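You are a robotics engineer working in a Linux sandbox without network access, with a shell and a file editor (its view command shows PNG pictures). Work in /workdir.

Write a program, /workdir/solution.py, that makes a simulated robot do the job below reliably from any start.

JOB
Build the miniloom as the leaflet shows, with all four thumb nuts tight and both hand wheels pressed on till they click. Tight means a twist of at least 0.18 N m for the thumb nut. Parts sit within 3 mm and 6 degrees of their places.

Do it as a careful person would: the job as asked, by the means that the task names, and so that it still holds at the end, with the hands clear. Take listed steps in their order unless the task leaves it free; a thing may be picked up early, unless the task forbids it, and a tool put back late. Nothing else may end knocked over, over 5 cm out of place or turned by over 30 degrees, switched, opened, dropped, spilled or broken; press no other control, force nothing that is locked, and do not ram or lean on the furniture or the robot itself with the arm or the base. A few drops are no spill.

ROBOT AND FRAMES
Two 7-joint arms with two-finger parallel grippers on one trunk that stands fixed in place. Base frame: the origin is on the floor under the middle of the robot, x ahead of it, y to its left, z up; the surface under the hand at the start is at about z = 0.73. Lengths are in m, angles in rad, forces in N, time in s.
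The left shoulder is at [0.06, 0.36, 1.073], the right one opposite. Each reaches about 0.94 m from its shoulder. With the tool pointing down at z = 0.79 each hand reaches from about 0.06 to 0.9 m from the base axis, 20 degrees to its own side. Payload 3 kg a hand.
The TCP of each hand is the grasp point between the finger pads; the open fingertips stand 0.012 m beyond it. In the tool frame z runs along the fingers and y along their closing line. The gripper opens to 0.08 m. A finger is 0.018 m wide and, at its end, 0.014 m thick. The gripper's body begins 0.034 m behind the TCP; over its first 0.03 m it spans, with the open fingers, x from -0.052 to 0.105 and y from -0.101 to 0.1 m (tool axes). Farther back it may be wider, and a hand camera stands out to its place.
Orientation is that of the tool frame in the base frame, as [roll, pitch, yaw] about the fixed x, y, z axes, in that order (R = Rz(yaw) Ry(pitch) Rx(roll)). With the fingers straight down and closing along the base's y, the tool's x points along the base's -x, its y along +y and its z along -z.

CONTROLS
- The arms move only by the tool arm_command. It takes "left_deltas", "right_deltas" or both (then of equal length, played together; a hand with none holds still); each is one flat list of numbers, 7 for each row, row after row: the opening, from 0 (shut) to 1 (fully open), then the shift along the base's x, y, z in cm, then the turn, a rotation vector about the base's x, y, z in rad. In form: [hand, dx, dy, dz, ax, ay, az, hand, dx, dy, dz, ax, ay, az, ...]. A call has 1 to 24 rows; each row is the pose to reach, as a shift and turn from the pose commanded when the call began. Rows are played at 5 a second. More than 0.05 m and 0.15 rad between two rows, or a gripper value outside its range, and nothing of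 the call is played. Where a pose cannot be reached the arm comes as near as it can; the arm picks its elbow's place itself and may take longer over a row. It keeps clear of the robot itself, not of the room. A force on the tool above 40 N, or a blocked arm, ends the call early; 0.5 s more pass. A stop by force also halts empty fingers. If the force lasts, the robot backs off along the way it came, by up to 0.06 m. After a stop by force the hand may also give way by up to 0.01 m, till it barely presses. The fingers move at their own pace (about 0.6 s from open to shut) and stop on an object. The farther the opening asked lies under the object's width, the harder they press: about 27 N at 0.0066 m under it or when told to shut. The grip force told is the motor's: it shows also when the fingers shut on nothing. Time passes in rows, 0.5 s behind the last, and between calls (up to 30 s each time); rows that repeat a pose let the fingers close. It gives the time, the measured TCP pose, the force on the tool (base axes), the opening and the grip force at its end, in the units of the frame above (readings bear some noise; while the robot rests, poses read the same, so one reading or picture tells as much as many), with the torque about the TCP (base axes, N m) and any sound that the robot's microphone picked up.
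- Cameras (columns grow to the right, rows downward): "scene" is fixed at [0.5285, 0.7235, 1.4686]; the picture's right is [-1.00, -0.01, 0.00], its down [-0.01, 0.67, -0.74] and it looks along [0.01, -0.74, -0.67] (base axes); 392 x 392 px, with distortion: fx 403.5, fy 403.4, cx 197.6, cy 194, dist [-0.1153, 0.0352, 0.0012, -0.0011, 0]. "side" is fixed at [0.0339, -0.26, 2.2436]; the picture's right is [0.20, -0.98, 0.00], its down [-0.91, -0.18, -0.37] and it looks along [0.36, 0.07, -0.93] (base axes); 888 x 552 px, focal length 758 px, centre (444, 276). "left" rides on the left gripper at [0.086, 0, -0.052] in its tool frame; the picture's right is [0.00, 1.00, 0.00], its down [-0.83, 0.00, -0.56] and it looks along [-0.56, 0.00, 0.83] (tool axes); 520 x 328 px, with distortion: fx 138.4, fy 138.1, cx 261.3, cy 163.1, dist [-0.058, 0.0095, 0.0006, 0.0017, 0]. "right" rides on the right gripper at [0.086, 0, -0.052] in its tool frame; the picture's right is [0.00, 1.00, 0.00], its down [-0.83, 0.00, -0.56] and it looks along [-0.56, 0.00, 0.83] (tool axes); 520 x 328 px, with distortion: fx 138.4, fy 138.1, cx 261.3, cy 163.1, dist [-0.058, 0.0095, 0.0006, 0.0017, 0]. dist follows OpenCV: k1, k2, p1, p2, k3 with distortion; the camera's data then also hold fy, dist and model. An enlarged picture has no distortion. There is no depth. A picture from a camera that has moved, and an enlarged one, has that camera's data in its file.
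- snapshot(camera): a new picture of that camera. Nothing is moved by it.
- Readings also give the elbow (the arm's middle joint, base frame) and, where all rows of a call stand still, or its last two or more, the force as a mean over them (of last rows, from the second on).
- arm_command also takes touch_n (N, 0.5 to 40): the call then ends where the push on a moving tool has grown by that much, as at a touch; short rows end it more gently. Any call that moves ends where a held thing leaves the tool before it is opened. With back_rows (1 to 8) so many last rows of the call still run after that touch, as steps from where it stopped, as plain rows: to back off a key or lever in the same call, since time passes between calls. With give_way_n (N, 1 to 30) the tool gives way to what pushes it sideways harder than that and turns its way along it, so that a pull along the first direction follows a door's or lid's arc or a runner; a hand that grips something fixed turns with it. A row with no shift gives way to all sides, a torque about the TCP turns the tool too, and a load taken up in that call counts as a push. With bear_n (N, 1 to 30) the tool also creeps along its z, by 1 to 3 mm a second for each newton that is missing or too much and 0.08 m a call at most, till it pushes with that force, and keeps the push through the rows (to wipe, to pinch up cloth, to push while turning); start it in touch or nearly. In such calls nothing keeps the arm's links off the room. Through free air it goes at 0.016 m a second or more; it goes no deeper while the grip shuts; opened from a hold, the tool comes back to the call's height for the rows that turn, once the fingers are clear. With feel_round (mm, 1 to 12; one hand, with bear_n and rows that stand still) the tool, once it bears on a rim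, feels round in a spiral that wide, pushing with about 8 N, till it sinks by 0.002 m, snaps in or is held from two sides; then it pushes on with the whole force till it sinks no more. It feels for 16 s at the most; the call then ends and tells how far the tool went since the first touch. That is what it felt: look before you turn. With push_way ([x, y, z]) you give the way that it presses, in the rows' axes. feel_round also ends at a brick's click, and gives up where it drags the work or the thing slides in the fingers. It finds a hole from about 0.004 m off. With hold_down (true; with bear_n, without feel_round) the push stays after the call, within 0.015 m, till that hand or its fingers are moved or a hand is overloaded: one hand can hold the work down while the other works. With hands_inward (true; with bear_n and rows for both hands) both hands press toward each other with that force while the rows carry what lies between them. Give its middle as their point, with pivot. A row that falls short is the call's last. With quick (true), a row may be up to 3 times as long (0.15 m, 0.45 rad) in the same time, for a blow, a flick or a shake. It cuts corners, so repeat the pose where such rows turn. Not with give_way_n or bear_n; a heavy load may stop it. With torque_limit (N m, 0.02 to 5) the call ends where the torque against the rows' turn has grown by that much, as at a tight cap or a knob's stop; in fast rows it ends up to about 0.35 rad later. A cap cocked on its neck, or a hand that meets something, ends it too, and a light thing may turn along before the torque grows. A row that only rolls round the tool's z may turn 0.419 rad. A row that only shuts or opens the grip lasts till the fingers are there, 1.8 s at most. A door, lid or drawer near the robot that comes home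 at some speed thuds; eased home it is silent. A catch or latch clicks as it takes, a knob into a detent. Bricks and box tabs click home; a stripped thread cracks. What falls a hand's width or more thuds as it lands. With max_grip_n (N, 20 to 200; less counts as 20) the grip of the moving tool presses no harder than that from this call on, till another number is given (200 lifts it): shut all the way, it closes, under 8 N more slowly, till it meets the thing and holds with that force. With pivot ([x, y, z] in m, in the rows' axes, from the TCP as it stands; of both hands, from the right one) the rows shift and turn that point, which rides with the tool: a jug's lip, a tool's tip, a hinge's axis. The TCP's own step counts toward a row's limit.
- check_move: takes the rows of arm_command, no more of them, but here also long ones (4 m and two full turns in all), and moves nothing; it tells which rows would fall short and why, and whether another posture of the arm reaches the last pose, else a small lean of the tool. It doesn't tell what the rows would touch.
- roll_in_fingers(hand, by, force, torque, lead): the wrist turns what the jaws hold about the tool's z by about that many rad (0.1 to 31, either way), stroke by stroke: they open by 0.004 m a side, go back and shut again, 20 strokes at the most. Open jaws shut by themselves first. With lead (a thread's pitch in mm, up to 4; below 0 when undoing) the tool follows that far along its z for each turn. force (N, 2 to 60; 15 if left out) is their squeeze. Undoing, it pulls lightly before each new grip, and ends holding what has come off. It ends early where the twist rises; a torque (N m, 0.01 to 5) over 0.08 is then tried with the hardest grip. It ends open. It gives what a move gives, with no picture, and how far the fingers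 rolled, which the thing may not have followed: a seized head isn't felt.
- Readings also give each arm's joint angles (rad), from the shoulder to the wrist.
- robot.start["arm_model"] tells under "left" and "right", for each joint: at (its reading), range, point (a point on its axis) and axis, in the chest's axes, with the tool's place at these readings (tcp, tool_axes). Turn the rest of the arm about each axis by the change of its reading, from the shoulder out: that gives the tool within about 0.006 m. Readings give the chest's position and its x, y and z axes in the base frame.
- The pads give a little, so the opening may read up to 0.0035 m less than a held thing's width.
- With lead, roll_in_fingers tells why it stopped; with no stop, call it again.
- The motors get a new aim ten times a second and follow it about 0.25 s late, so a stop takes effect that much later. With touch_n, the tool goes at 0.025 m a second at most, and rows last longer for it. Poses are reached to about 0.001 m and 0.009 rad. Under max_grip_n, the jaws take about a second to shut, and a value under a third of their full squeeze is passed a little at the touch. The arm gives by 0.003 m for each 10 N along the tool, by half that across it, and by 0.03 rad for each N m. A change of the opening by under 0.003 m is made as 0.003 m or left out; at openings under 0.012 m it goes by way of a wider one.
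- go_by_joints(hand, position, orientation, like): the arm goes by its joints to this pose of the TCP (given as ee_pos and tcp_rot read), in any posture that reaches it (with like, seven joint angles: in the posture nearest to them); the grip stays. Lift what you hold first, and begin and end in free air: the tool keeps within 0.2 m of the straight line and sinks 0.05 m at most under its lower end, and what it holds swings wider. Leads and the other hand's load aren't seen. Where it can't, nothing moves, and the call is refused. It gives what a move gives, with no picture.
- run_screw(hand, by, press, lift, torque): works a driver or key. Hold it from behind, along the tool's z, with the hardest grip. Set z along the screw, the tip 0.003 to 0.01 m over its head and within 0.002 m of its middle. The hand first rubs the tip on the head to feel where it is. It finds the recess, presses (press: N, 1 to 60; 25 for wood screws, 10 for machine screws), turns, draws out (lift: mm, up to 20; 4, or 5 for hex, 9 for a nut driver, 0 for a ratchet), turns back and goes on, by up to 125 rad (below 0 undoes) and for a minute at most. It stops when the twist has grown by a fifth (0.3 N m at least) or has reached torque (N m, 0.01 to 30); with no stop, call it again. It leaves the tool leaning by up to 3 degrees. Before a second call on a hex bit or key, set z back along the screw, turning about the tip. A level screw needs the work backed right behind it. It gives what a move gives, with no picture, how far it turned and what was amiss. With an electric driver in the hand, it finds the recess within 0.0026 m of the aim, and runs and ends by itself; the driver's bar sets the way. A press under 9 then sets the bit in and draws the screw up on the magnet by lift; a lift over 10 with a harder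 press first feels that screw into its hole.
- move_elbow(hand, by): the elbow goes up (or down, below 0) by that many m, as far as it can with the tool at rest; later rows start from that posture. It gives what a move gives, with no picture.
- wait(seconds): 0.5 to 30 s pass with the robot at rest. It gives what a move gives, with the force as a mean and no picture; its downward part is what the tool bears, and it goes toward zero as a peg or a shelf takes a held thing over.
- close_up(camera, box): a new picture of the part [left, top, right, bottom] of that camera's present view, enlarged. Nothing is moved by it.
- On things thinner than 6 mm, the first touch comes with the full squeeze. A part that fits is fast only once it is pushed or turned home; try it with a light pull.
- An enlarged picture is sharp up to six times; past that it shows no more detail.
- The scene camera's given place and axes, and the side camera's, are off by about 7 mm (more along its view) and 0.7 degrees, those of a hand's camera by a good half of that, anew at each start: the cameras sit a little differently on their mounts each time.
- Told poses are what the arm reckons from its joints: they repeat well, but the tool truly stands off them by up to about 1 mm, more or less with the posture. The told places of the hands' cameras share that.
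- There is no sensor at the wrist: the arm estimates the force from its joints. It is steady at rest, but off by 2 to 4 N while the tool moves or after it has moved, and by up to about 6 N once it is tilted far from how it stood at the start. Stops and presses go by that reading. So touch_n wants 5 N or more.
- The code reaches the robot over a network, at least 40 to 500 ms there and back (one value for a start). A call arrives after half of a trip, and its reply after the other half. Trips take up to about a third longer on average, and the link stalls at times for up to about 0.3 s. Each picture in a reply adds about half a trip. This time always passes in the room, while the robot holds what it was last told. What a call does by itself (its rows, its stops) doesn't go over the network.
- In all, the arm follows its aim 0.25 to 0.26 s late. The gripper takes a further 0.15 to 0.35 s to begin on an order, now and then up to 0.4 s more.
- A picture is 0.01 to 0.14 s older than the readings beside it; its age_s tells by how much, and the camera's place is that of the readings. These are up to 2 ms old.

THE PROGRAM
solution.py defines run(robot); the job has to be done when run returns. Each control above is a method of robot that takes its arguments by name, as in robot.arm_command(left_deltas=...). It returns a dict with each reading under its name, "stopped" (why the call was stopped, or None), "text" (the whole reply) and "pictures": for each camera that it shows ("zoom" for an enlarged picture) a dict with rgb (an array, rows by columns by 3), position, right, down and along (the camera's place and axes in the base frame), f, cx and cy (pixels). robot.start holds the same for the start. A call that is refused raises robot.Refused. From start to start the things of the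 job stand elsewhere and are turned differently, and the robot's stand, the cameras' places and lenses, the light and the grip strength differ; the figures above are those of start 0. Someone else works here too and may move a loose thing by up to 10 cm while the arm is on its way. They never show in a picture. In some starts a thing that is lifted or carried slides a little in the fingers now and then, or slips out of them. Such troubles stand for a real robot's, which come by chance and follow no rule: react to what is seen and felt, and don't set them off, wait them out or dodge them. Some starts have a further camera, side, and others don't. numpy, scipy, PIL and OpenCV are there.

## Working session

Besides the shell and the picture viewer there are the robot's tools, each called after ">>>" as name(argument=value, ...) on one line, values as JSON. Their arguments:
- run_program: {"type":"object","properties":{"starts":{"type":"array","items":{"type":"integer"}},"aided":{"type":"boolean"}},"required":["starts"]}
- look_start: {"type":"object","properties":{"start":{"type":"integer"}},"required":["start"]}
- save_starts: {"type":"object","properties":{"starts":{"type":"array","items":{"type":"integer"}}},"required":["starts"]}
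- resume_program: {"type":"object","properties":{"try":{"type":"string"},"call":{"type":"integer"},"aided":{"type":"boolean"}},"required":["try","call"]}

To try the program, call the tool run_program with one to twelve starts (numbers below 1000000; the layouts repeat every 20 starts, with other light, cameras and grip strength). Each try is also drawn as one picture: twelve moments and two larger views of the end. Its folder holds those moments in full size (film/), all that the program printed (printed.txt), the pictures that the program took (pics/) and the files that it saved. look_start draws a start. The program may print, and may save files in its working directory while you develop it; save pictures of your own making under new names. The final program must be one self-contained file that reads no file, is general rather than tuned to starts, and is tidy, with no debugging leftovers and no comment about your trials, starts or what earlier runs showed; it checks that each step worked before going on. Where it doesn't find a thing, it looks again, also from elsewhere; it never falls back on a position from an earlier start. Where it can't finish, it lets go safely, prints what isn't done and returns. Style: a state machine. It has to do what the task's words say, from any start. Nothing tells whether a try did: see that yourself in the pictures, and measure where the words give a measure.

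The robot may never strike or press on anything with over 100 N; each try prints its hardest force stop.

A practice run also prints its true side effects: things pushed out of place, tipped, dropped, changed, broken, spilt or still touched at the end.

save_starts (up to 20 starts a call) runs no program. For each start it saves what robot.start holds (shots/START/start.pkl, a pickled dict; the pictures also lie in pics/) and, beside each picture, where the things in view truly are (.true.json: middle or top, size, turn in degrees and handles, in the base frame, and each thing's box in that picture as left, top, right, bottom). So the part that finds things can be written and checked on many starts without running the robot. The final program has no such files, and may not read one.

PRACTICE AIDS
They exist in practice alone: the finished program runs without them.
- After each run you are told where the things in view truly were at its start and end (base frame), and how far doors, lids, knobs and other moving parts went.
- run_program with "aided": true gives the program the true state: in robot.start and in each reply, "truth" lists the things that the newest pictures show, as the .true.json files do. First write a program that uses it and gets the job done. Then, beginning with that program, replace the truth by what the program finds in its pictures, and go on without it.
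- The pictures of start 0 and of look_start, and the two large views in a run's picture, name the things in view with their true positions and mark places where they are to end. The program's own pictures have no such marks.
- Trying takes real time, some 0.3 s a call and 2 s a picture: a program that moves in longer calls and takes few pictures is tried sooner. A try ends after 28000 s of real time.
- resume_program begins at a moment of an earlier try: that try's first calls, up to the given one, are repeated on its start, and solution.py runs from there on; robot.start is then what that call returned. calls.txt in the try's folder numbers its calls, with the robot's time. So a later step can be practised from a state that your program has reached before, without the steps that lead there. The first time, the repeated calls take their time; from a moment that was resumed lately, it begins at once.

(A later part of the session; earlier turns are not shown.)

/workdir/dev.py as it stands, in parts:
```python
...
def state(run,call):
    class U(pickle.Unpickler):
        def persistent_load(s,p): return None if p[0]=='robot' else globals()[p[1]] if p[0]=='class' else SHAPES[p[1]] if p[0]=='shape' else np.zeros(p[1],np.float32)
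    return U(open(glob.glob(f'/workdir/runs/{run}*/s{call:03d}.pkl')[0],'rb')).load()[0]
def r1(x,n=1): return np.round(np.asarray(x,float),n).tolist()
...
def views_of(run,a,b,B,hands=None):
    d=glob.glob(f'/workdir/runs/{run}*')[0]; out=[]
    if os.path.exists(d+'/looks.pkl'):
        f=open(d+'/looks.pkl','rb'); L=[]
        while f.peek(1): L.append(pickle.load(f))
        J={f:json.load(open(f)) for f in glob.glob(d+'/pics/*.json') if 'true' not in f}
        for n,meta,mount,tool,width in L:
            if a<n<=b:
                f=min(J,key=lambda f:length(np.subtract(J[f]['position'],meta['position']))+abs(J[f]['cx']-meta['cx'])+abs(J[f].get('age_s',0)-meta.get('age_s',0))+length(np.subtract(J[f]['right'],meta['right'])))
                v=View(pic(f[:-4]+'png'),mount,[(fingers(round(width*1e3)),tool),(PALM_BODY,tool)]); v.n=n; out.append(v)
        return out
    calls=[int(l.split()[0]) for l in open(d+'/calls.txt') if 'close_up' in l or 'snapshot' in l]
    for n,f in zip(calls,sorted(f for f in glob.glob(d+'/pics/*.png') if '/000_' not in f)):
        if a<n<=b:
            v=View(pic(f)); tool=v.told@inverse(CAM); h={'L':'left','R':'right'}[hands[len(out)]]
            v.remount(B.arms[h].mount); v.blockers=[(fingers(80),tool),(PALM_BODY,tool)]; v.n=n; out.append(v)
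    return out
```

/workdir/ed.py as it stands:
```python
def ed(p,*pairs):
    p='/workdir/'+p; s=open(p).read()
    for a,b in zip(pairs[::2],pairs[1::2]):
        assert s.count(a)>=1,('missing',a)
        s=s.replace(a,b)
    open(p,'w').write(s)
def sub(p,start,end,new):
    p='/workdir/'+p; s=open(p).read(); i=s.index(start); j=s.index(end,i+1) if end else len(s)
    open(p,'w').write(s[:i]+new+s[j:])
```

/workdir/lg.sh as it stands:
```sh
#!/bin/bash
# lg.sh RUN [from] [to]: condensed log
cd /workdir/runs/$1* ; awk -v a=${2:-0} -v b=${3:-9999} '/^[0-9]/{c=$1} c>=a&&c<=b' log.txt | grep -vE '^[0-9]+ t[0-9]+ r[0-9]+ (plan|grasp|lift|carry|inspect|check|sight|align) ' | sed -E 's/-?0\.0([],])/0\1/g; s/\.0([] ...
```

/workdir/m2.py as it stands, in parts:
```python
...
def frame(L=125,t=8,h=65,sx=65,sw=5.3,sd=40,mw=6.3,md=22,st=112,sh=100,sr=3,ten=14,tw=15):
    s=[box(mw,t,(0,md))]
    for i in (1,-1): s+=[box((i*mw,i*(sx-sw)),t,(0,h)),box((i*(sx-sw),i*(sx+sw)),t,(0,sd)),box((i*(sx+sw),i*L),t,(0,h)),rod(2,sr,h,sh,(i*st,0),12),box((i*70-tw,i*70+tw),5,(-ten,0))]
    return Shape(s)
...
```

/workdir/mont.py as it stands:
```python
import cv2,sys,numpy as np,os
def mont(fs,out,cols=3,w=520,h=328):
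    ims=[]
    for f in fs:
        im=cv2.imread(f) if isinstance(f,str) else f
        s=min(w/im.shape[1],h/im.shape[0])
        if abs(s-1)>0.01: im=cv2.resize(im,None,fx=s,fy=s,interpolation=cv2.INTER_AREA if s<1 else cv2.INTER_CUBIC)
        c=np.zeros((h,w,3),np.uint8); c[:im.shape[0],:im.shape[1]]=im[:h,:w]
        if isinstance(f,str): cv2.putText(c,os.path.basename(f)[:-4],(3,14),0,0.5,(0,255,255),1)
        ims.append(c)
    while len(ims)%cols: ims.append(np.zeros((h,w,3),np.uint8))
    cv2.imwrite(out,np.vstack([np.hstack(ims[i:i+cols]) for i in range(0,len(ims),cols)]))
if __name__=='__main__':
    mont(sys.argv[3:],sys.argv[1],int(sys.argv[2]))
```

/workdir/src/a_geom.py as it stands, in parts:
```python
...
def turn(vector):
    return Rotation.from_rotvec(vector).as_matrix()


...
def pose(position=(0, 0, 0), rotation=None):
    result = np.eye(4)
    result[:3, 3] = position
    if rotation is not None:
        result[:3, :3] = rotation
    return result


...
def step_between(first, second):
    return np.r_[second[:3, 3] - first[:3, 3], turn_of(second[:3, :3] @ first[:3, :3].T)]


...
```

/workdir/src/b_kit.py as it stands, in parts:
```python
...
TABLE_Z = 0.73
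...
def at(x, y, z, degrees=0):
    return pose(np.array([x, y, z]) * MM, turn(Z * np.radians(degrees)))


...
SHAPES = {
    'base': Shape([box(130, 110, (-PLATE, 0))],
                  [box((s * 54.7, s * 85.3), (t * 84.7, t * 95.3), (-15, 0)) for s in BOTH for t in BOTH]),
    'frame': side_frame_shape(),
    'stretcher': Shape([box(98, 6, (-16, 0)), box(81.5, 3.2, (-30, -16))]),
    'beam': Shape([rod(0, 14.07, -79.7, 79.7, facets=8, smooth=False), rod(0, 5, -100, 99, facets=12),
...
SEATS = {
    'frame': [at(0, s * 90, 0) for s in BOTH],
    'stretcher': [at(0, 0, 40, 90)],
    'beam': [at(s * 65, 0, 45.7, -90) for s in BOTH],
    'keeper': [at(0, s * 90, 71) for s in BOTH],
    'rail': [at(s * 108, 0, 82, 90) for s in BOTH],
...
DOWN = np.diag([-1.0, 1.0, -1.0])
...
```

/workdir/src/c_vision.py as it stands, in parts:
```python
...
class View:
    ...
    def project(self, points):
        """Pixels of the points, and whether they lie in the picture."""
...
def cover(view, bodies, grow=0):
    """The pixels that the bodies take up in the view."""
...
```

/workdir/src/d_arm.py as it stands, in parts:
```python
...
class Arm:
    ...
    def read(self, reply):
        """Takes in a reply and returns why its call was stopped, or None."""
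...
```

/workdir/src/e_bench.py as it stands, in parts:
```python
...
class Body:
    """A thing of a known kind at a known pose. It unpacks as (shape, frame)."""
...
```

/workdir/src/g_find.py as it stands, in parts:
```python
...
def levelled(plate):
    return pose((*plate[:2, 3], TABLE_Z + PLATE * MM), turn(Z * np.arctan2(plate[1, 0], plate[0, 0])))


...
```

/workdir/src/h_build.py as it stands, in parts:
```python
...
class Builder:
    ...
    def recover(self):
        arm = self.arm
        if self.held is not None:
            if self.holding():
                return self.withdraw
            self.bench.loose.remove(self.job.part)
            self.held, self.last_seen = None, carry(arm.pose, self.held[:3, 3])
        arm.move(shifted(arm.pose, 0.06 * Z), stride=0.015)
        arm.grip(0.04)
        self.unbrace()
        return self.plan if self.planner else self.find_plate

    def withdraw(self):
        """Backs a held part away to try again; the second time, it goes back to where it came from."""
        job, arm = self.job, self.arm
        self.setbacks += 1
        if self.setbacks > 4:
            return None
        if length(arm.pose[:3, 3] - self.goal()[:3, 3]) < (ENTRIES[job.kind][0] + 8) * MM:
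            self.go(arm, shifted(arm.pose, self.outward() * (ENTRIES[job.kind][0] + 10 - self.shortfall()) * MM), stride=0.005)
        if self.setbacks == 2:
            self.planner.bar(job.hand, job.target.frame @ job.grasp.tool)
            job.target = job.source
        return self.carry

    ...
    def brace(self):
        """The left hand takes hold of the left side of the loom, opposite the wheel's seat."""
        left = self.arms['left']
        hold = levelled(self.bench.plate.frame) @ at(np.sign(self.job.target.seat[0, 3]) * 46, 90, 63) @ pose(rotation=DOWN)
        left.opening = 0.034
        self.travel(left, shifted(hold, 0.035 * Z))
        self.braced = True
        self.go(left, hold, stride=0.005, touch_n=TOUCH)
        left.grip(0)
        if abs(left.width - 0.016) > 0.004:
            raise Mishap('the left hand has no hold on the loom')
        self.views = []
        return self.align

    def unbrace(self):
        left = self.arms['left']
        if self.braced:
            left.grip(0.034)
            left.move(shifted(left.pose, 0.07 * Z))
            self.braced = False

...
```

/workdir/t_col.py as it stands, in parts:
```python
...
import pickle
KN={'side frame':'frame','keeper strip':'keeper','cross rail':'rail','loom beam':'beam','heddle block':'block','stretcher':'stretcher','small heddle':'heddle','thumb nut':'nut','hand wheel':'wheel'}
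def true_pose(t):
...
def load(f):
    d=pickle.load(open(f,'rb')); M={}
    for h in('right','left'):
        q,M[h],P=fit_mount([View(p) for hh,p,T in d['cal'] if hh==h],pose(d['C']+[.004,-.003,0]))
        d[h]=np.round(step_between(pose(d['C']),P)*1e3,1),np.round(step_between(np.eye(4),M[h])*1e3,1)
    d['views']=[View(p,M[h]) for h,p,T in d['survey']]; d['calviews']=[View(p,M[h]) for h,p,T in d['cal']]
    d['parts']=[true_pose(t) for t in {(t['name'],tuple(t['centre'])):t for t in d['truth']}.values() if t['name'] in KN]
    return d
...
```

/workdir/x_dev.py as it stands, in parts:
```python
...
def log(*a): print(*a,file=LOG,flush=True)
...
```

```bash
cd /workdir
for s in 33 34 35 36 37 38 39 40 41 42 43 44; do echo "== $s: $(grep -c ' search' runs/024_start$s/log.txt) searches; last: $(tail -1 runs/024_start$s/log.txt | cut -c1-60)"; grep -E 'found' runs/024_start$s/log.txt | sed 's/.*MISSING//' | tr '\n' ' '; grep -E ' search' runs/024_start$s/log.txt | cut -d' ' -f1 | tr '\n' ' '; echo; done
```

```text
== 33: 2 searches; last: 789 t1641 r3092 finish 
 []  []  [] 264 758 
== 34: 11 searches; last: 599 t1106 r1843 finish 
 ['rail', 'block']  []  []  []  []  []  []  []  []  ['nut']  ['nut']  ['nut'] 48 263 398 411 425 439 454 468 564 572 599 
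== 35: 6 searches; last: 554 t1138 r1763 finish 
 ['nut']  ['nut']  []  []  ['nut']  ['nut']  ['nut'] 48 287 397 519 528 554 
== 36: 0 searches; last: 758 t1392 r3176 finish 
 [] 
== 37: 1 searches; last: 759 t1460 r2996 finish 
 []  [] 214 
== 38: 3 searches; last: 735 t1366 r2740 finish 
 []  ['block']  ['block']  ['block'] 703 711 735 
== 39: 4 searches; last: 781 t1462 r2958 finish 
 ['block']  ['block']  ['block']  ['block']  ['block'] 47 733 757 781 
== 40: 4 searches; last: 829 t1652 r3515 finish 
 ['stretcher']  []  ['heddle']  ['heddle']  ['heddle'] 46 797 805 829 
== 41: 6 searches; last: 805 t1440 r2934 finish 
 ['nut', 'block']  ['block']  ['block']  ['block']  ['block']  ['block']  ['block'] 46 243 471 757 781 805 
== 42: 1 searches; last: 772 t1468 r3214 finish 
 []  [] 741 
== 43: 9 searches; last: 857 t1515 r2727 finish 
 ['stretcher', 'block']  []  []  []  []  []  []  []  []  [] 49 236 396 417 438 459 480 581 602 
== 44: 5 searches; last: 881 t1681 r3138 finish 
 ['nut']  ['nut']  []  ['heddle']  ['heddle']  ['heddle'] 47 139 847 855 881 
```

```bash
cd /workdir && export W=150; echo 34; ./lg.sh 024_start34 392 412 | grep -v found | grep -v '  locate [a-z]* 0.[0-2] ' | head -8;  ./lg.sh 024_start34 560 564 | head -4; echo 43; ./lg.sh 024_start43 392 418 | grep -v found | head -12; ./lg.sh 024_start43 835 860 | head; echo 37;  ./lg.sh 024_start37 | grep -A12 'approach == .* rail' | tail -14; echo 40; ./lg.sh 024_start40 740 797 | head -40
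```

```text
34
392 t766 r1332 approach == right nut mid 0 pitch 0 cost 1.2 from [-36 -235 -14] to [-113 91 94] 
   locate nut 0.35 [1.7 1 0 0 0 -65.1]
398 t771 r1336 search 
406 t785 r1348 approach == right nut mid 0 pitch 0 cost 1.2 from [-34 -234 -14] to [-113 91 94] 
   locate nut 0.34 [0.3 -0.1 0 0 0 -60.1]
411 t789 r1352 search 
   locate nut 0.0 [1.3 0.7 0 0 0 -56]
564 t1047 r1802 search 
   found heddle[-55 -404]0.00 wheel[-156 378]0.72 wheel[-156 -393]0.58 block[-132 294]0.63 nut[-181 47]0.70 block[-126 -328]0.60 leaflet[235 3]0.00 MI
43
   locate nut 0.34 [0.8 2 0 0 0 102.9]
396 t707 r1188 search 
408 t728 r1203 approach == right nut mid 0 pitch 0 cost 1.5 from [-180 133 -14] to [109 -90 94] 
   locate nut 0.34 [1.7 2.4 0 0 0 84.4]
417 t742 r1214 search 
835 t1488 r2607 insert short 17.6 err [-0.5 0 0.7 2.2 0.1 2.9] F [-1.3 -2.7 -0.9] w 40.9 q [1 0.2 -0.2 2.6 2 0.6 -2.7]
837 t1492 r2628 press short -2.0 err [0 0 0.1 -0.8 5.9 -3.8] F [-0.8 -2.5 -1.2] w 40.9
   heard: heard: snap
844 t1501 r2692 release short -6.4 err [-0.9 0 -0.2 -4.8 5.1 -2.4] F [-3.3 -1.2 -0.7] w 40.6
   loom [0.87 0.82] 435 [0.7 0.8 -1.7 1.7 -0.9 -10.1]
   locate wheel 0.81 [0.4 4 0.3 0 0 -5.6]
849 t1509 r2720 approach == right wheel mid 5 pitch 36 cost 5.3 from [-157 376 11] to [65 -107 44] 
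   check: right hand would fall short: row 4 5 6 (row 4: the arm would meet the other arm; short by 0.126 m and 0.82 rad; no clear posture reaches the
852 t1515 r2724 approach == right wheel mid 5 pitch 34 cost 5.3 from [-157 376 11] to [65 -107 44] 
   check: right hand would fall short: row 4 5 6 (row 4: the arm would meet the other arm; short by 0.073 m and 0.489 rad; no clear posture reaches th
37
   locate rail 0.74 [0.7 0.3 0.1 0 0 -6.2]
258 t495 r626 approach == left rail mid -54 pitch -25 cost 3.3 from [-173 45 -14] to [106 5 82] 
   locate rail 0.98 [1.2 -1.3 0 0 0 -6.6]
   held [0.48 0.46] 179 [11.7 0.1 15.7 0.2 202.8 0.7]
   loom [0.86 0.7] 545 [-3 1.3 0.3 -2.7 0.9 17.6]
   held [0.93 0.54] 158 [16.2 -0.2 15.3 0.2 224 -1.3]
   loom [0.82 0.63] 943 [-2.9 1.4 0.9 -4.7 0.5 17.2]
273 t523 r653 insert short 21.8 err [-0.1 -4.2 0 225.8 8.1 2] F [1.2 0.5 0.9] w 23.3 q [0.1 0.6 0.3 1.8 0.8 0.6 -1.8]
   stop: stopped in row 6 (left hand): touch
      at [-0.3 0.7 22]
   stop: stopped in row 3 (left hand): it sank and bears again or is held from two sides; the commanded pose is now th
   feel: the left tool went since the first touch: [-0.0012 0.0009 -0.01] | stopped in row 3 (left hand): it sank and bears again or is held from two 
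      at [-1.6 1.8 11.4]
   stop: stopped in row 3 (left hand): it sank and bears again or is held from two sides; the commanded pose is now th
40
   held [0.96 0.89] 79 [-0.3 -0.1 0 0.7 1.8 0.3]
   loom [0.79 0.16] 400 [-6.2 14.6 0.1 1.1 -0.5 2.6]
743 t1462 r3101 insert short 14.2 err [-0.3 0 0 -6.2 2.4 -2.3] F [1.2 0.3 -1.4] w 15.9 q [0.5 0.7 0.1 1.6 -0.1 0.9 0.6]
   stop: stopped in row 6 (left hand): touch
      at [0.4 0 9.2]
   feel: the left tool went since the first touch: [0.0004 0.0036 -0.0001]
   held [0.87 0.75] 79 [0.4 -0.3 -0.2 -0.2 5.7 0.3]
   loom [0.76 0.18] 249 [-6 14.2 0.3 0.6 -0.4 0.8]
   held [0.94 0.83] 79 [0.2 0.3 0.3 0.6 2.8 0.5]
   loom [0.76 0.16] 340 [-6.6 14.5 0.5 0.2 -0.8 5.8]
750 t1487 r3195 insert short 13.7 err [1.2 -0.2 0 -0.5 5.1 -0.2] F [2.8 0 -1.3] w 15.9 q [0.5 0.7 0.1 1.6 -0.1 0.9 0.6]
   stop: stopped in row 6 (left hand): touch
      at [0.6 0.8 8.4]
   feel: the left tool went since the first touch: [0.0004 0.0029 -0.0001]
753 t1508 r3287 recover  q [0.5 0.7 0.1 1.6 -0.1 0.8 0.6]
753 t1508 r3287 withdraw 
   held [0.95 0.93] 79 [0.2 0.1 -0.4 -0.2 4.7 0.5]
   loom [0.78 0.14] 352 [-5.5 14.6 -0.1 0.6 -0.8 1.4]
   held [0.95 0.87] 79 [-0.4 -0.2 0 0.6 1.5 0]
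   loom [0.77 0.12] 420 [-5.6 14.6 -0.1 1.2 -1.2 2.8]
758 t1514 r3301 insert short 13.7 err [0.5 0.1 0 3.1 0.7 -4.8] F [2.8 1.1 -0.7] w 15.9 q [0.5 0.7 0.1 1.6 -0.1 0.9 0.6]
   stop: stopped in row 6 (left hand): touch
      at [0.1 -0.4 9.1]
   feel: the left tool went since the first touch: [0.0003 0.003 0]
   held [0.89 0.83] 79 [0.5 0.2 0.1 -0.2 4.3 0.6]
   loom [0.94 0.87] 249 [-0.6 14.7 0.1 0.8 -0.3 2.6]
   held [0.95 0.92] 79 [0.3 0 0 0.3 3.4 0.3]
   loom [0.97 0.94] 351 [-0.1 14.7 0.1 2.2 -0.2 0.8]
765 t1539 r3397 insert short 13.6 err [-0.4 -0.3 0 -3.1 3.5 4.4] F [1.3 0.9 -0.7] w 15.9 q [0.5 0.7 0.1 1.6 -0.1 0.9 0.6]
   stop: stopped in row 7 (left hand): touch
      at [-0.4 -0.8 8.6]
   stop: stopped in row 3 (left hand): it sank and bears again or is held from two sides; the commanded pose is now th
   feel: the left tool went since the first touch: [0.002 0.0003 -0.009] | stopped in row 3 (left hand): it sank and bears again or is held from two s
      at [1.7 -0.4 -0.3]
768 t1547 r3426 release short -0.3 err [1.7 -0.4 0 -3.1 -4.5 -4.8] F [3.4 0.8 -0.6] w 15.9
   loom [0.87 0.8] 504 [0.1 14.8 -0.4 0.5 -0.2 -1.1]
   locate block 0.7 [0.4 -0.1 -0.1 0 0 8.9]
771 t1551 r3432 approach == right block mid 0 pitch 0 cost 1.1 from [-151 -334 -11] to [0 -75 76] 
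   locate block 0.84 [1.3 1.1 -0.4 0 0 1.1]
   held [0.88 0.8] 77 [-0.8 -0.1 -0.2 0.1 -1.9 -0.1]
```

```bash
cd /workdir
export W=150; echo 37;  ./lg.sh 024_start37 274 282 | cut -c1-120| tail -7; echo 40; ./lg.sh 024_start40 791 797 | head -4; for s in 33 38 39; do echo brace $s; grep -B4 -A3 ' brace ' runs/024_start$s/log.txt | grep -E 'loom|stop' | cut -c1-70; done; ls runs/024_start40/o79*
```

```text
37
277 t545 r766 release short -9.9 err [-3.9 -0.6 0 86.9 -3.6 -30.7] F [0.2 -0.8 1.3] w 23.5
   loom [0.73 0.62] 383 [-4.1 2.3 0.3 0.4 -0.4 24.4]
   locate rail 0.42 [-2 -0.8 0 0 0 -16.8]
280 t549 r773 approach == left nut mid 0 pitch 0 cost 1.1 from [-180 216 -14] to [-114 90 94] 
40
   loom [0.9 0.81] 611 [-0.7 16.7 -0.3 -0.1 0.4 4.7]
   locate block 0.72 [0 0.4 -0.1 0 0 -13.6]
792 t1588 r3473 approach == right heddle mid -25 pitch 0 cost 0.7 from [105 -402 65] to [-1 17 132] 
   locate heddle 0.26 [1.1 -0.3 0 0 0 4.8]
brace 33
   loom [0.8, 0.76] 234 [-0.4, -0.1, 0.1, 0.1, -2.6, 17.0]
   loom [0.84, 0.81] 246 [-0.3, -0.0, 0.3, -0.4, -3.3, 15.6]
   loom [0.73, 0.64] 221 [0.1, 2.3, -0.0, -0.3, -0.1, -4.9]
   stop: stopped in row 8 (left hand): the force on the tool changed b
brace 38
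   loom [0.74, 0.67] 247 [-0.5, -1.3, 0.2, -0.2, -2.5, 1.2]
   loom [0.84, 0.81] 255 [-0.4, -1.5, 0.3, -0.4, -2.1, 1.5]
   loom [0.81, 0.76] 237 [-0.7, 0.7, -0.1, 0.1, -0.3, -31.9]
   stop: stopped in row 9 (left hand): the force on the tool changed b
brace 39
   loom [0.81, 0.75] 248 [1.4, 0.5, 0.8, -0.4, -0.0, -6.8]
   loom [0.73, 0.64] 255 [1.3, -0.0, 0.6, -0.1, -1.1, -1.9]
   loom [0.71, 0.64] 241 [1.0, 2.2, 0.3, -0.4, 0.7, -20.6]
   stop: stopped in row 9 (left hand): the force on the tool changed b
runs/024_start40/o792_block.jpg
runs/024_start40/o792_loom.jpg
runs/024_start40/o797_heddle.jpg
```

```bash
cd /workdir && grep -B3 -A3 'stopped in row 9 (left hand)' runs/024_start38/log.txt | cut -c1-150 | tail -7; grep -A8 'release' runs/024_start38/log.txt | grep -B3 -A3 'locate wheel' | cut -c1-140 | sed -n 5,16p; n=$(grep ' brace ' runs/024_start38/log.txt | sed -n 2p | cut -d' ' -f1); python3 -c "
import cv2,numpy as np
a=cv2.imread('runs/024_start38/o${n}_loom.jpg');b=cv2.imread('runs/024_start40/o797_heddle.jpg');cv2.imwrite('pics/a.jpg',cv2.resize(np.hstack([a,b]),None,fx=.8,fy=.8))"
```

```text
   held [0.97, 0.96] 100 [-1.6, -0.0, -0.9, 0.1, 2.2, 0.2]
   loom [0.81, 0.76] 237 [-0.7, 0.7, -0.1, 0.1, -0.3, -31.9]
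670 t1264 r2572 brace short 31.8 err [2.7, -0.1, -1.6, -0.9, -1.1, 15.8] F [2.0, -0.3, -0.6] w 41.0
   stop: stopped in row 9 (left hand): the force on the tool changed by as much as was asked; the commanded pose now li
      at [1.6, -31.6, -1.5]
673 t1274 r2582 recover  q [-0.2, 0.8, 0.4, 1.7, 0.4, 0.6, -1.8]
673 t1274 r2582 withdraw 
623 t1176 r2305 grasp 
--
648 t1227 r2508 release short -8.2 err [-1.7, -0.0, -0.3, -8.9, -5.3, -11.2] F [1.8, -1.4, -0.2] w 41.0
652 t1234 r2547 check 
   loom [0.79, 0.75] 439 [-0.6, 1.8, -2.6, 3.0, -0.2, -15.5]
   locate wheel 0.84 [-0.4, 4.0, 0.2, -0.0, 0.0, -19.5]
653 t1234 r2548 plan 
653 t1234 r2548 approach == right wheel mid -6 pitch -30 cost 1.5 from [-155.0, 379.0, 11.0] to [63.0, -106.0, 43.0] 
659 t1247 r2555 inspect  q [0.8, 1.0, 0.3, 1.3, 0.2, 0.5, -0.9]
   locate wheel 0.78 [-0.2, 1.7, -0.2, -0.0, -0.0, 3.2]
661 t1247 r2556 grasp 
--
```

View /workdir/pics/a.jpg

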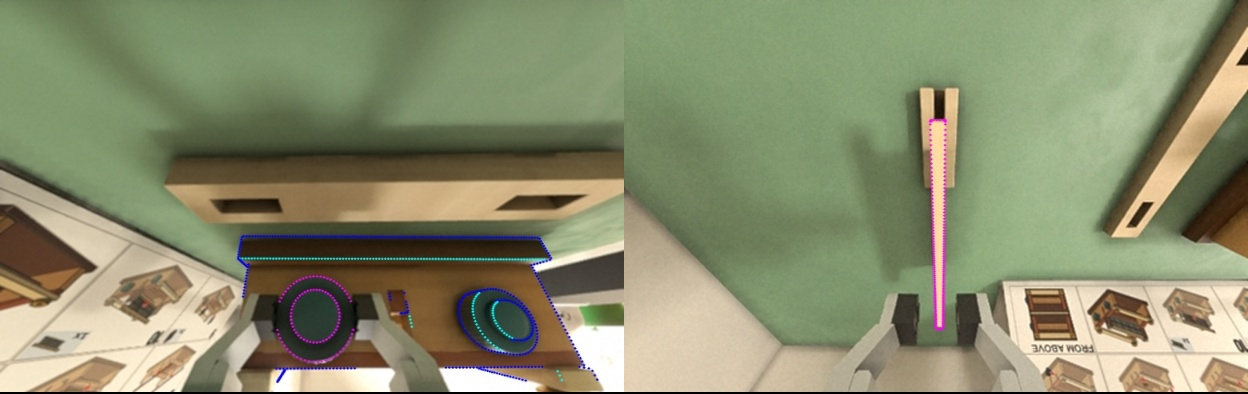

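```bash
cd /workdir && cat > /tmp/t.py <<'E'
from dev import *
import re
for s in (33,38,39,40,41,44,36,37,42):
    L=open(f'runs/024_start{s}/log.txt').read().split('\n')
    for i,l in enumerate(L):
        if ' brace ' in l:
            nx=next(x for x in L[i+1:] if x[:1].isdigit()); B=state(f'024_start{s}',int(nx.split()[0])); a=B.arms['left']
            sg=np.sign(B.job.target.seat[0,3]); hold=levelled(B.bench.plate.frame)@at(sg*46,90,63)@pose(rotation=DOWN)
            print(s,nx.split()[3],sg,r1(step_between(hold,a.pose)*1e3),r1(a.force),r1(a.torque,2),r1(a.width*1e3),r1(B.arm.force))
E
PYTHONPATH=. python3 /tmp/t.py
```

```text
Traceback (most recent call last):
  File "/tmp/t.py", line 1, in <module>
    from dev import *
  File "/workdir/dev.py", line 2, in <module>
    for _f in sorted(glob.glob('/workdir/src/*.py')): exec(compile(open(_f).read(),_f,'exec'))
                                                      ~~~~^^^^^^^^^^^^^^^^^^^^^^^^^^^^^^^^^^^^
  File "/workdir/src/a_geom.py", line 5, in <module>
    import cv2
ModuleNotFoundError: No module named 'cv2'
```

```bash
cd /workdir && echo $PYTHONPATH; python3 - < /tmp/t.py
```

```text
33 align -1.0 [1.9, 0.5, 0.7, 8.7, -6.9, -8.3] [3.8, 2.4, 2.9] [0.03, 0.16, -0.25] 16.2 [0.2, 0.7, -1.3]
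33 recover 1.0 [-1.2, -0.3, 1.6, -5.6, 2.0, -0.7] [-0.4, 0.4, 1.3] [0.0, 0.1, 0.14] 33.9 [-1.0, 0.3, 0.9]
38 align -1.0 [1.3, 0.5, 0.8, 6.6, -2.0, -5.8] [2.9, 1.3, 3.6] [0.1, 0.03, 0.0] 16.4 [1.7, 2.1, -1.2]
38 recover 1.0 [0.0, -0.7, 3.5, 5.7, 1.8, 2.3] [1.0, -0.2, -0.7] [0.05, 0.27, 0.16] 33.9 [2.0, -0.3, -0.6]
39 align -1.0 [0.5, -0.6, -0.3, -4.6, 0.0, 1.2] [-1.2, -1.6, -0.3] [-0.5, -0.25, 0.09] 16.4 [0.8, 0.2, 2.1]
39 recover 1.0 [-0.8, 0.0, 1.8, -3.7, -2.9, 1.0] [0.4, -0.6, 0.1] [-0.14, 0.26, 0.09] 34.2 [0.7, -1.0, 0.7]
40 align -1.0 [1.4, 0.1, 2.5, 3.7, -7.0, -5.5] [6.1, 0.8, 4.0] [0.0, 0.09, -0.18] 16.1 [-1.5, -3.8, 0.9]
40 recover 1.0 [-0.5, -0.3, 1.7, -1.7, -4.0, 0.0] [1.6, 2.3, -1.0] [-0.36, 0.19, 0.14] 33.9 [-1.7, -3.0, 0.9]
41 align -1.0 [0.8, 0.8, -0.5, 5.5, 2.1, 2.1] [0.0, 0.4, 0.0] [0.46, 0.19, 0.04] 15.9 [0.7, 0.0, -0.4]
41 recover 1.0 [0.7, -0.7, 7.4, -1.6, -5.0, -1.5] [-1.9, -2.4, 0.8] [0.26, 0.0, 0.11] 33.8 [-0.8, -1.7, -1.2]
44 align -1.0 [2.1, 0.4, 1.8, -1.4, -7.0, -6.3] [3.8, -0.3, 4.8] [0.2, 0.11, -0.16] 16.6 [2.4, 0.3, 0.1]
44 recover 1.0 [-0.7, -0.3, 2.1, 0.6, -2.0, 2.7] [2.0, 0.6, 1.5] [-0.16, 0.19, -0.07] 34.2 [2.1, 0.6, -0.2]
36 align -1.0 [1.3, 0.4, 1.2, 3.6, 0.1, -3.2] [2.4, -1.7, 0.2] [0.43, -0.29, 0.05] 16.2 [-1.8, 2.3, 3.4]
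36 align 1.0 [-1.2, -0.1, 1.2, -1.6, -2.0, 5.4] [-4.5, 1.4, 3.2] [-0.03, 0.07, 0.31] 16.0 [-1.4, 1.3, 2.4]
37 align -1.0 [0.3, 0.1, 1.2, 3.7, -1.8, -2.2] [1.9, 3.0, 3.7] [-0.03, -0.07, -0.15] 16.0 [-0.4, 0.4, 1.0]
37 align 1.0 [-0.5, -0.7, -0.5, 5.7, -1.8, -5.0] [0.0, -1.4, 0.7] [-0.17, -0.23, 0.15] 16.2 [0.7, -0.1, 0.5]
42 align -1.0 [0.2, 0.2, 1.1, -3.6, -2.0, 0.1] [1.1, 1.8, 2.1] [-0.2, -0.29, 0.04] 16.0 [-1.2, -0.3, -0.2]
42 align 1.0 [-0.8, 0.5, 1.0, -8.5, 5.2, 4.2] [-5.8, 3.1, 2.5] [-0.26, -0.61, 0.44] 16.0 [-0.4, -0.2, -0.9]
```

```bash
cd /workdir && python3 - <<'E'
from ed import *
ed('src/h_build.py',"* 46, 90, 63)","* 36, 90, 63)","""        if self.setbacks == 2:
""","""        self.unbrace()
        if self.setbacks == 2:
""")
E
for s in 33 34 35 36 37 38 39 40 41 42 43 44; do echo -n "$s: "; awk '/ screw /{n++} / release .*proofs/{for(i=1;i<=NF;i++){if($i=="proofs")p=$(i+1); if($i=="h")h=$(i+1)}; printf "%d/%s/%s ",n,p,h; n=0} /snap/{printf "snap "} /crack/{printf "CRACK "} /thud/{printf "thud "} /feel:/{f++} END{print " feels",f}' runs/024_start$s/log.txt; done; echo; echo "large held changes:"; for s in 33 34 35 36 37 38 39 40 41 42 43 44; do awk -v s=$s '/approach ==/{j=$7" mid "$9" pitch "$11} /^[0-9]/{c=$1} /^   held/{t=$0; gsub(/[][,]/,"",t); split(t,a," "); if(a[5]^2+a[7]^2>12||a[9]^2>3600) print s,c,j,t}' runs/024_start$s/log.txt; done | head -30
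```

```text
33: 12/2/0.3 11/2/0.3 11/2/0.4 0/2/0.4 11/2/1.4 snap snap thud  feels 4
34: 11/2/0.5 11/2/0.5  feels 4
35: 10/2/0.7 0/2/0.7 11/2/0.7  feels 5
36: 11/2/0.3 11/2/0.7 12/2/0.4 0/2/0.4 12/2/1.1 snap snap  feels 3
37: 11/2/0.8 12/2/0.3 11/2/0.3 11/2/0.9 snap snap  feels 7
38: 11/2/1.0 11/2/0.3 12/2/0.3 0/2/0.3 11/2/0.3 snap snap  feels 3
39: 13/2/0.3 11/2/0.3 11/2/1.1 15/2/0.3 snap snap  feels 3
40: 14/2/0.4 12/2/0.6 11/2/0.4 0/2/0.4 12/2/0.4 snap snap  feels 7
41: 11/2/0.8 11/2/0.7 11/2/0.3 0/2/0.3 11/2/1.0 snap snap  feels 3
42: 11/2/0.3 11/2/0.4 14/2/0.4 0/2/0.4 11/2/1.1 snap snap  feels 5
43: 11/2/0.3 11/2/0.3 11/2/1.4 12/2/0.3 snap  feels 3
44: 11/2/0.3 12/2/0.3 0/2/0.3 11/2/0.3 0/2/0.3 12/2/0.3 snap snap  feels 5

large held changes:
33 720 block mid 7 pitch -15    held 0.71 0.62 98 -0.1 -0.2 0.8 0.1 101.5 0.1
34 209 keeper mid -30 pitch 0    held 0.98 0.97 223 0.7 0.1 2.6 -0.1 155.6 -1.0
34 240 keeper mid 54 pitch 25    held 0.93 0.93 161 3.9 0.2 -8.6 0.4 126.6 -2.7
36 100 stretcher mid -51 pitch 12    held 1.0 0.88 74 3.3 -0.3 1.8 -0.2 49.5 1.1
37 176 keeper mid -90 pitch 0    held 0.99 0.96 95 -0.4 -0.3 -10.7 -0.0 -122.1 1.3
37 268 rail mid -54 pitch -25    held 0.48 0.46 179 11.7 0.1 15.7 0.2 202.8 0.7
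37 271 rail mid -54 pitch -25    held 0.93 0.54 158 16.2 -0.2 15.3 0.2 224.0 -1.3
39 102 frame mid 20 pitch 0    held 0.83 0.81 163 -3.0 -0.1 13.7 0.2 -58.6 0.6
41 224 keeper mid -30 pitch 0    held 0.97 0.96 158 0.5 -0.1 -6.2 0.0 -154.7 -6.8
42 97 stretcher mid -51 pitch 12    held 1.0 0.89 71 3.1 -0.5 2.3 -0.2 52.2 1.1
42 177 keeper mid -30 pitch 0    held 0.96 0.95 191 1.1 -0.1 1.1 -0.8 82.8 -10.0
44 124 frame mid 20 pitch 0    held 0.71 0.6 164 -3.2 0.3 12.0 -0.1 -48.1 0.5
```

```bash
cd /workdir && cat >> dev.py <<'E'
KN={'side frame':'frame','keeper strip':'keeper','cross rail':'rail','loom beam':'beam','heddle block':'block','stretcher':'stretcher','small heddle':'heddle','thumb nut':'nut','hand wheel':'wheel'}
def true_body(t):
    k=KN[t['name']]; yaw=t['yaw']+{'frame':90,'keeper':90,'beam':-90,'block':90,'wheel':180}.get(k,0)
    R=turn(Z*np.radians(yaw)); c=SHAPES[k].corners; mid=(c.min(0)+c.max(0))/2
    b=Body(k,pose(np.array(t['centre'])-R@mid,R)); b.t=t; return b
def looks(run):
    f=open(glob.glob(f'/workdir/runs/{run}*')[0]+'/looks.pkl','rb'); L=[]
    while f.peek(1): L.append(pickle.load(f))
    return L
def truth_of(run,a,b):
    T={(t['name'],tuple(np.round(t['centre'],2))):t for n,m,*_ in looks(run) if a<n<=b for t in m['truth'] or () if t['name'] in KN}
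    return [true_body(t) for t in T.values()]
def steps(run):
    return [(int(l.split()[0]),l.split()[3]) for l in open(glob.glob(f'/workdir/runs/{run}*')[0]+'/log.txt') if l[:1].isdigit()]
def spans(run,name):
    S=steps(run); return [(a,b) for (a,n),(b,_) in zip(S,S[1:]) if n==name]
def tile(ims,cols,w,out='pics/a.jpg'):
    ims=[cv2.resize(i,(w,int(w*ims[0].shape[0]/ims[0].shape[1])),interpolation=cv2.INTER_AREA) for i in ims]; ims+=[ims[0]*0]*(-len(ims)%cols)
    cv2.imwrite('/workdir/'+out,np.vstack([np.hstack(ims[i:i+cols]) for i in range(0,len(ims),cols)]))
bgr=lambda v:v.rgb[...,::-1].astype(np.uint8)
E
python3 - <<'E'
from dev import *
ims=[]
for s,ix in((39,(2,3)),(35,(0,1)),(38,(4,)),(34,(7,))):
    r=f'024_start{s}'; a,b=spans(r,'survey')[0]; V=views_of(r,a,b,None); print(len(V),V[0].rgb.shape,len(truth_of(r,a,b))); ims+=[bgr(V[i]) for i in ix]
tile(ims,3,500)
E
```

```text
10 (327, 520, 3) 16
10 (327, 520, 3) 16
10 (327, 520, 3) 16
10 (327, 520, 3) 16
```

View /workdir/pics/a.jpg

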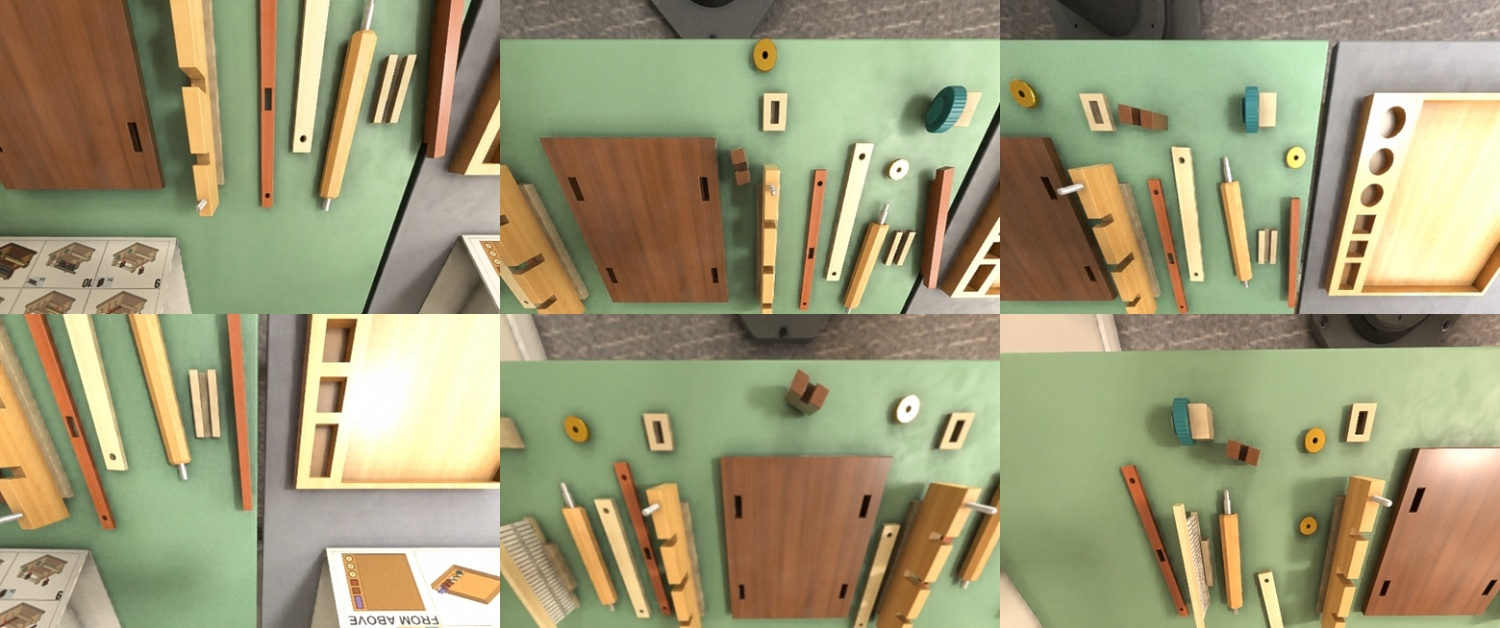

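```bash
cd /workdir; python3 - <<'E'
from dev import *
from collections import defaultdict
S=defaultdict(list)
for s in range(33,45):
    r=f'024_start{s}'; a,b=spans(r,'survey')[0]; V=views_of(r,a,b,None); P=truth_of(r,a,b); B=state(r,b).bench
    for p in P:
        if p.kind=='frame': p.frame[2,3]=.7465
    A=P+B.fixed+[B.plate]
    for v in V:
        C=[cover(v,[p]) for p in A]; n=sum(c.astype(int) for c in C)
        for p,c in zip(A,C):
            m=cv2.erode((c&(n==1)).astype(np.uint8),np.ones((3,3)))>0
            if m.any(): t=v.tint[m]; S[p.kind if 'rest' not in p.kind else 'rest'].append(t[np.random.randint(len(t),size=min(len(t),300))])
        g=np.c_[B.low+np.random.rand(4000,2)*(B.high-B.low-(.2,0)),np.full(4000,TABLE_Z)]; px,ok=v.project(g); px=np.int32(px[ok]); px=px[cv2.dilate(n.astype(np.uint8),np.ones((7,7)))[px[:,1],px[:,0]]==0]; S['table'].append(v.tint[px[:,1],px[:,0]])
ims=[]
for k in ['table','base','rest']+list(SEATS):
    t=np.vstack(S[k]); row=[]
    for j,rg in((1,(-.7,1.7)),(2,(-1.6,.8))):
        h=np.histogram2d(-t[:,j],t[:,0],(80,60),((-rg[1],-rg[0]),(-1,1.2)))[0]; h=cv2.applyColorMap(np.uint8(255*(h/h.max())**.35),cv2.COLORMAP_INFERNO); h=cv2.resize(h,(120,160),interpolation=0)
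        h[:,int(120/2.2)]|=60; h[int(160*rg[1]/2.4)]|=60; cv2.putText(h,k,(2,12),0,.45,(255,255,255)); row.append(h)
    ims.append(np.vstack(row))
cv2.imwrite('pics/a.jpg',np.hstack(ims)); pickle.dump({k:np.vstack(v) for k,v in S.items()},open('/tmp/col.pkl','wb'))
E
```

```text
(no output)
```

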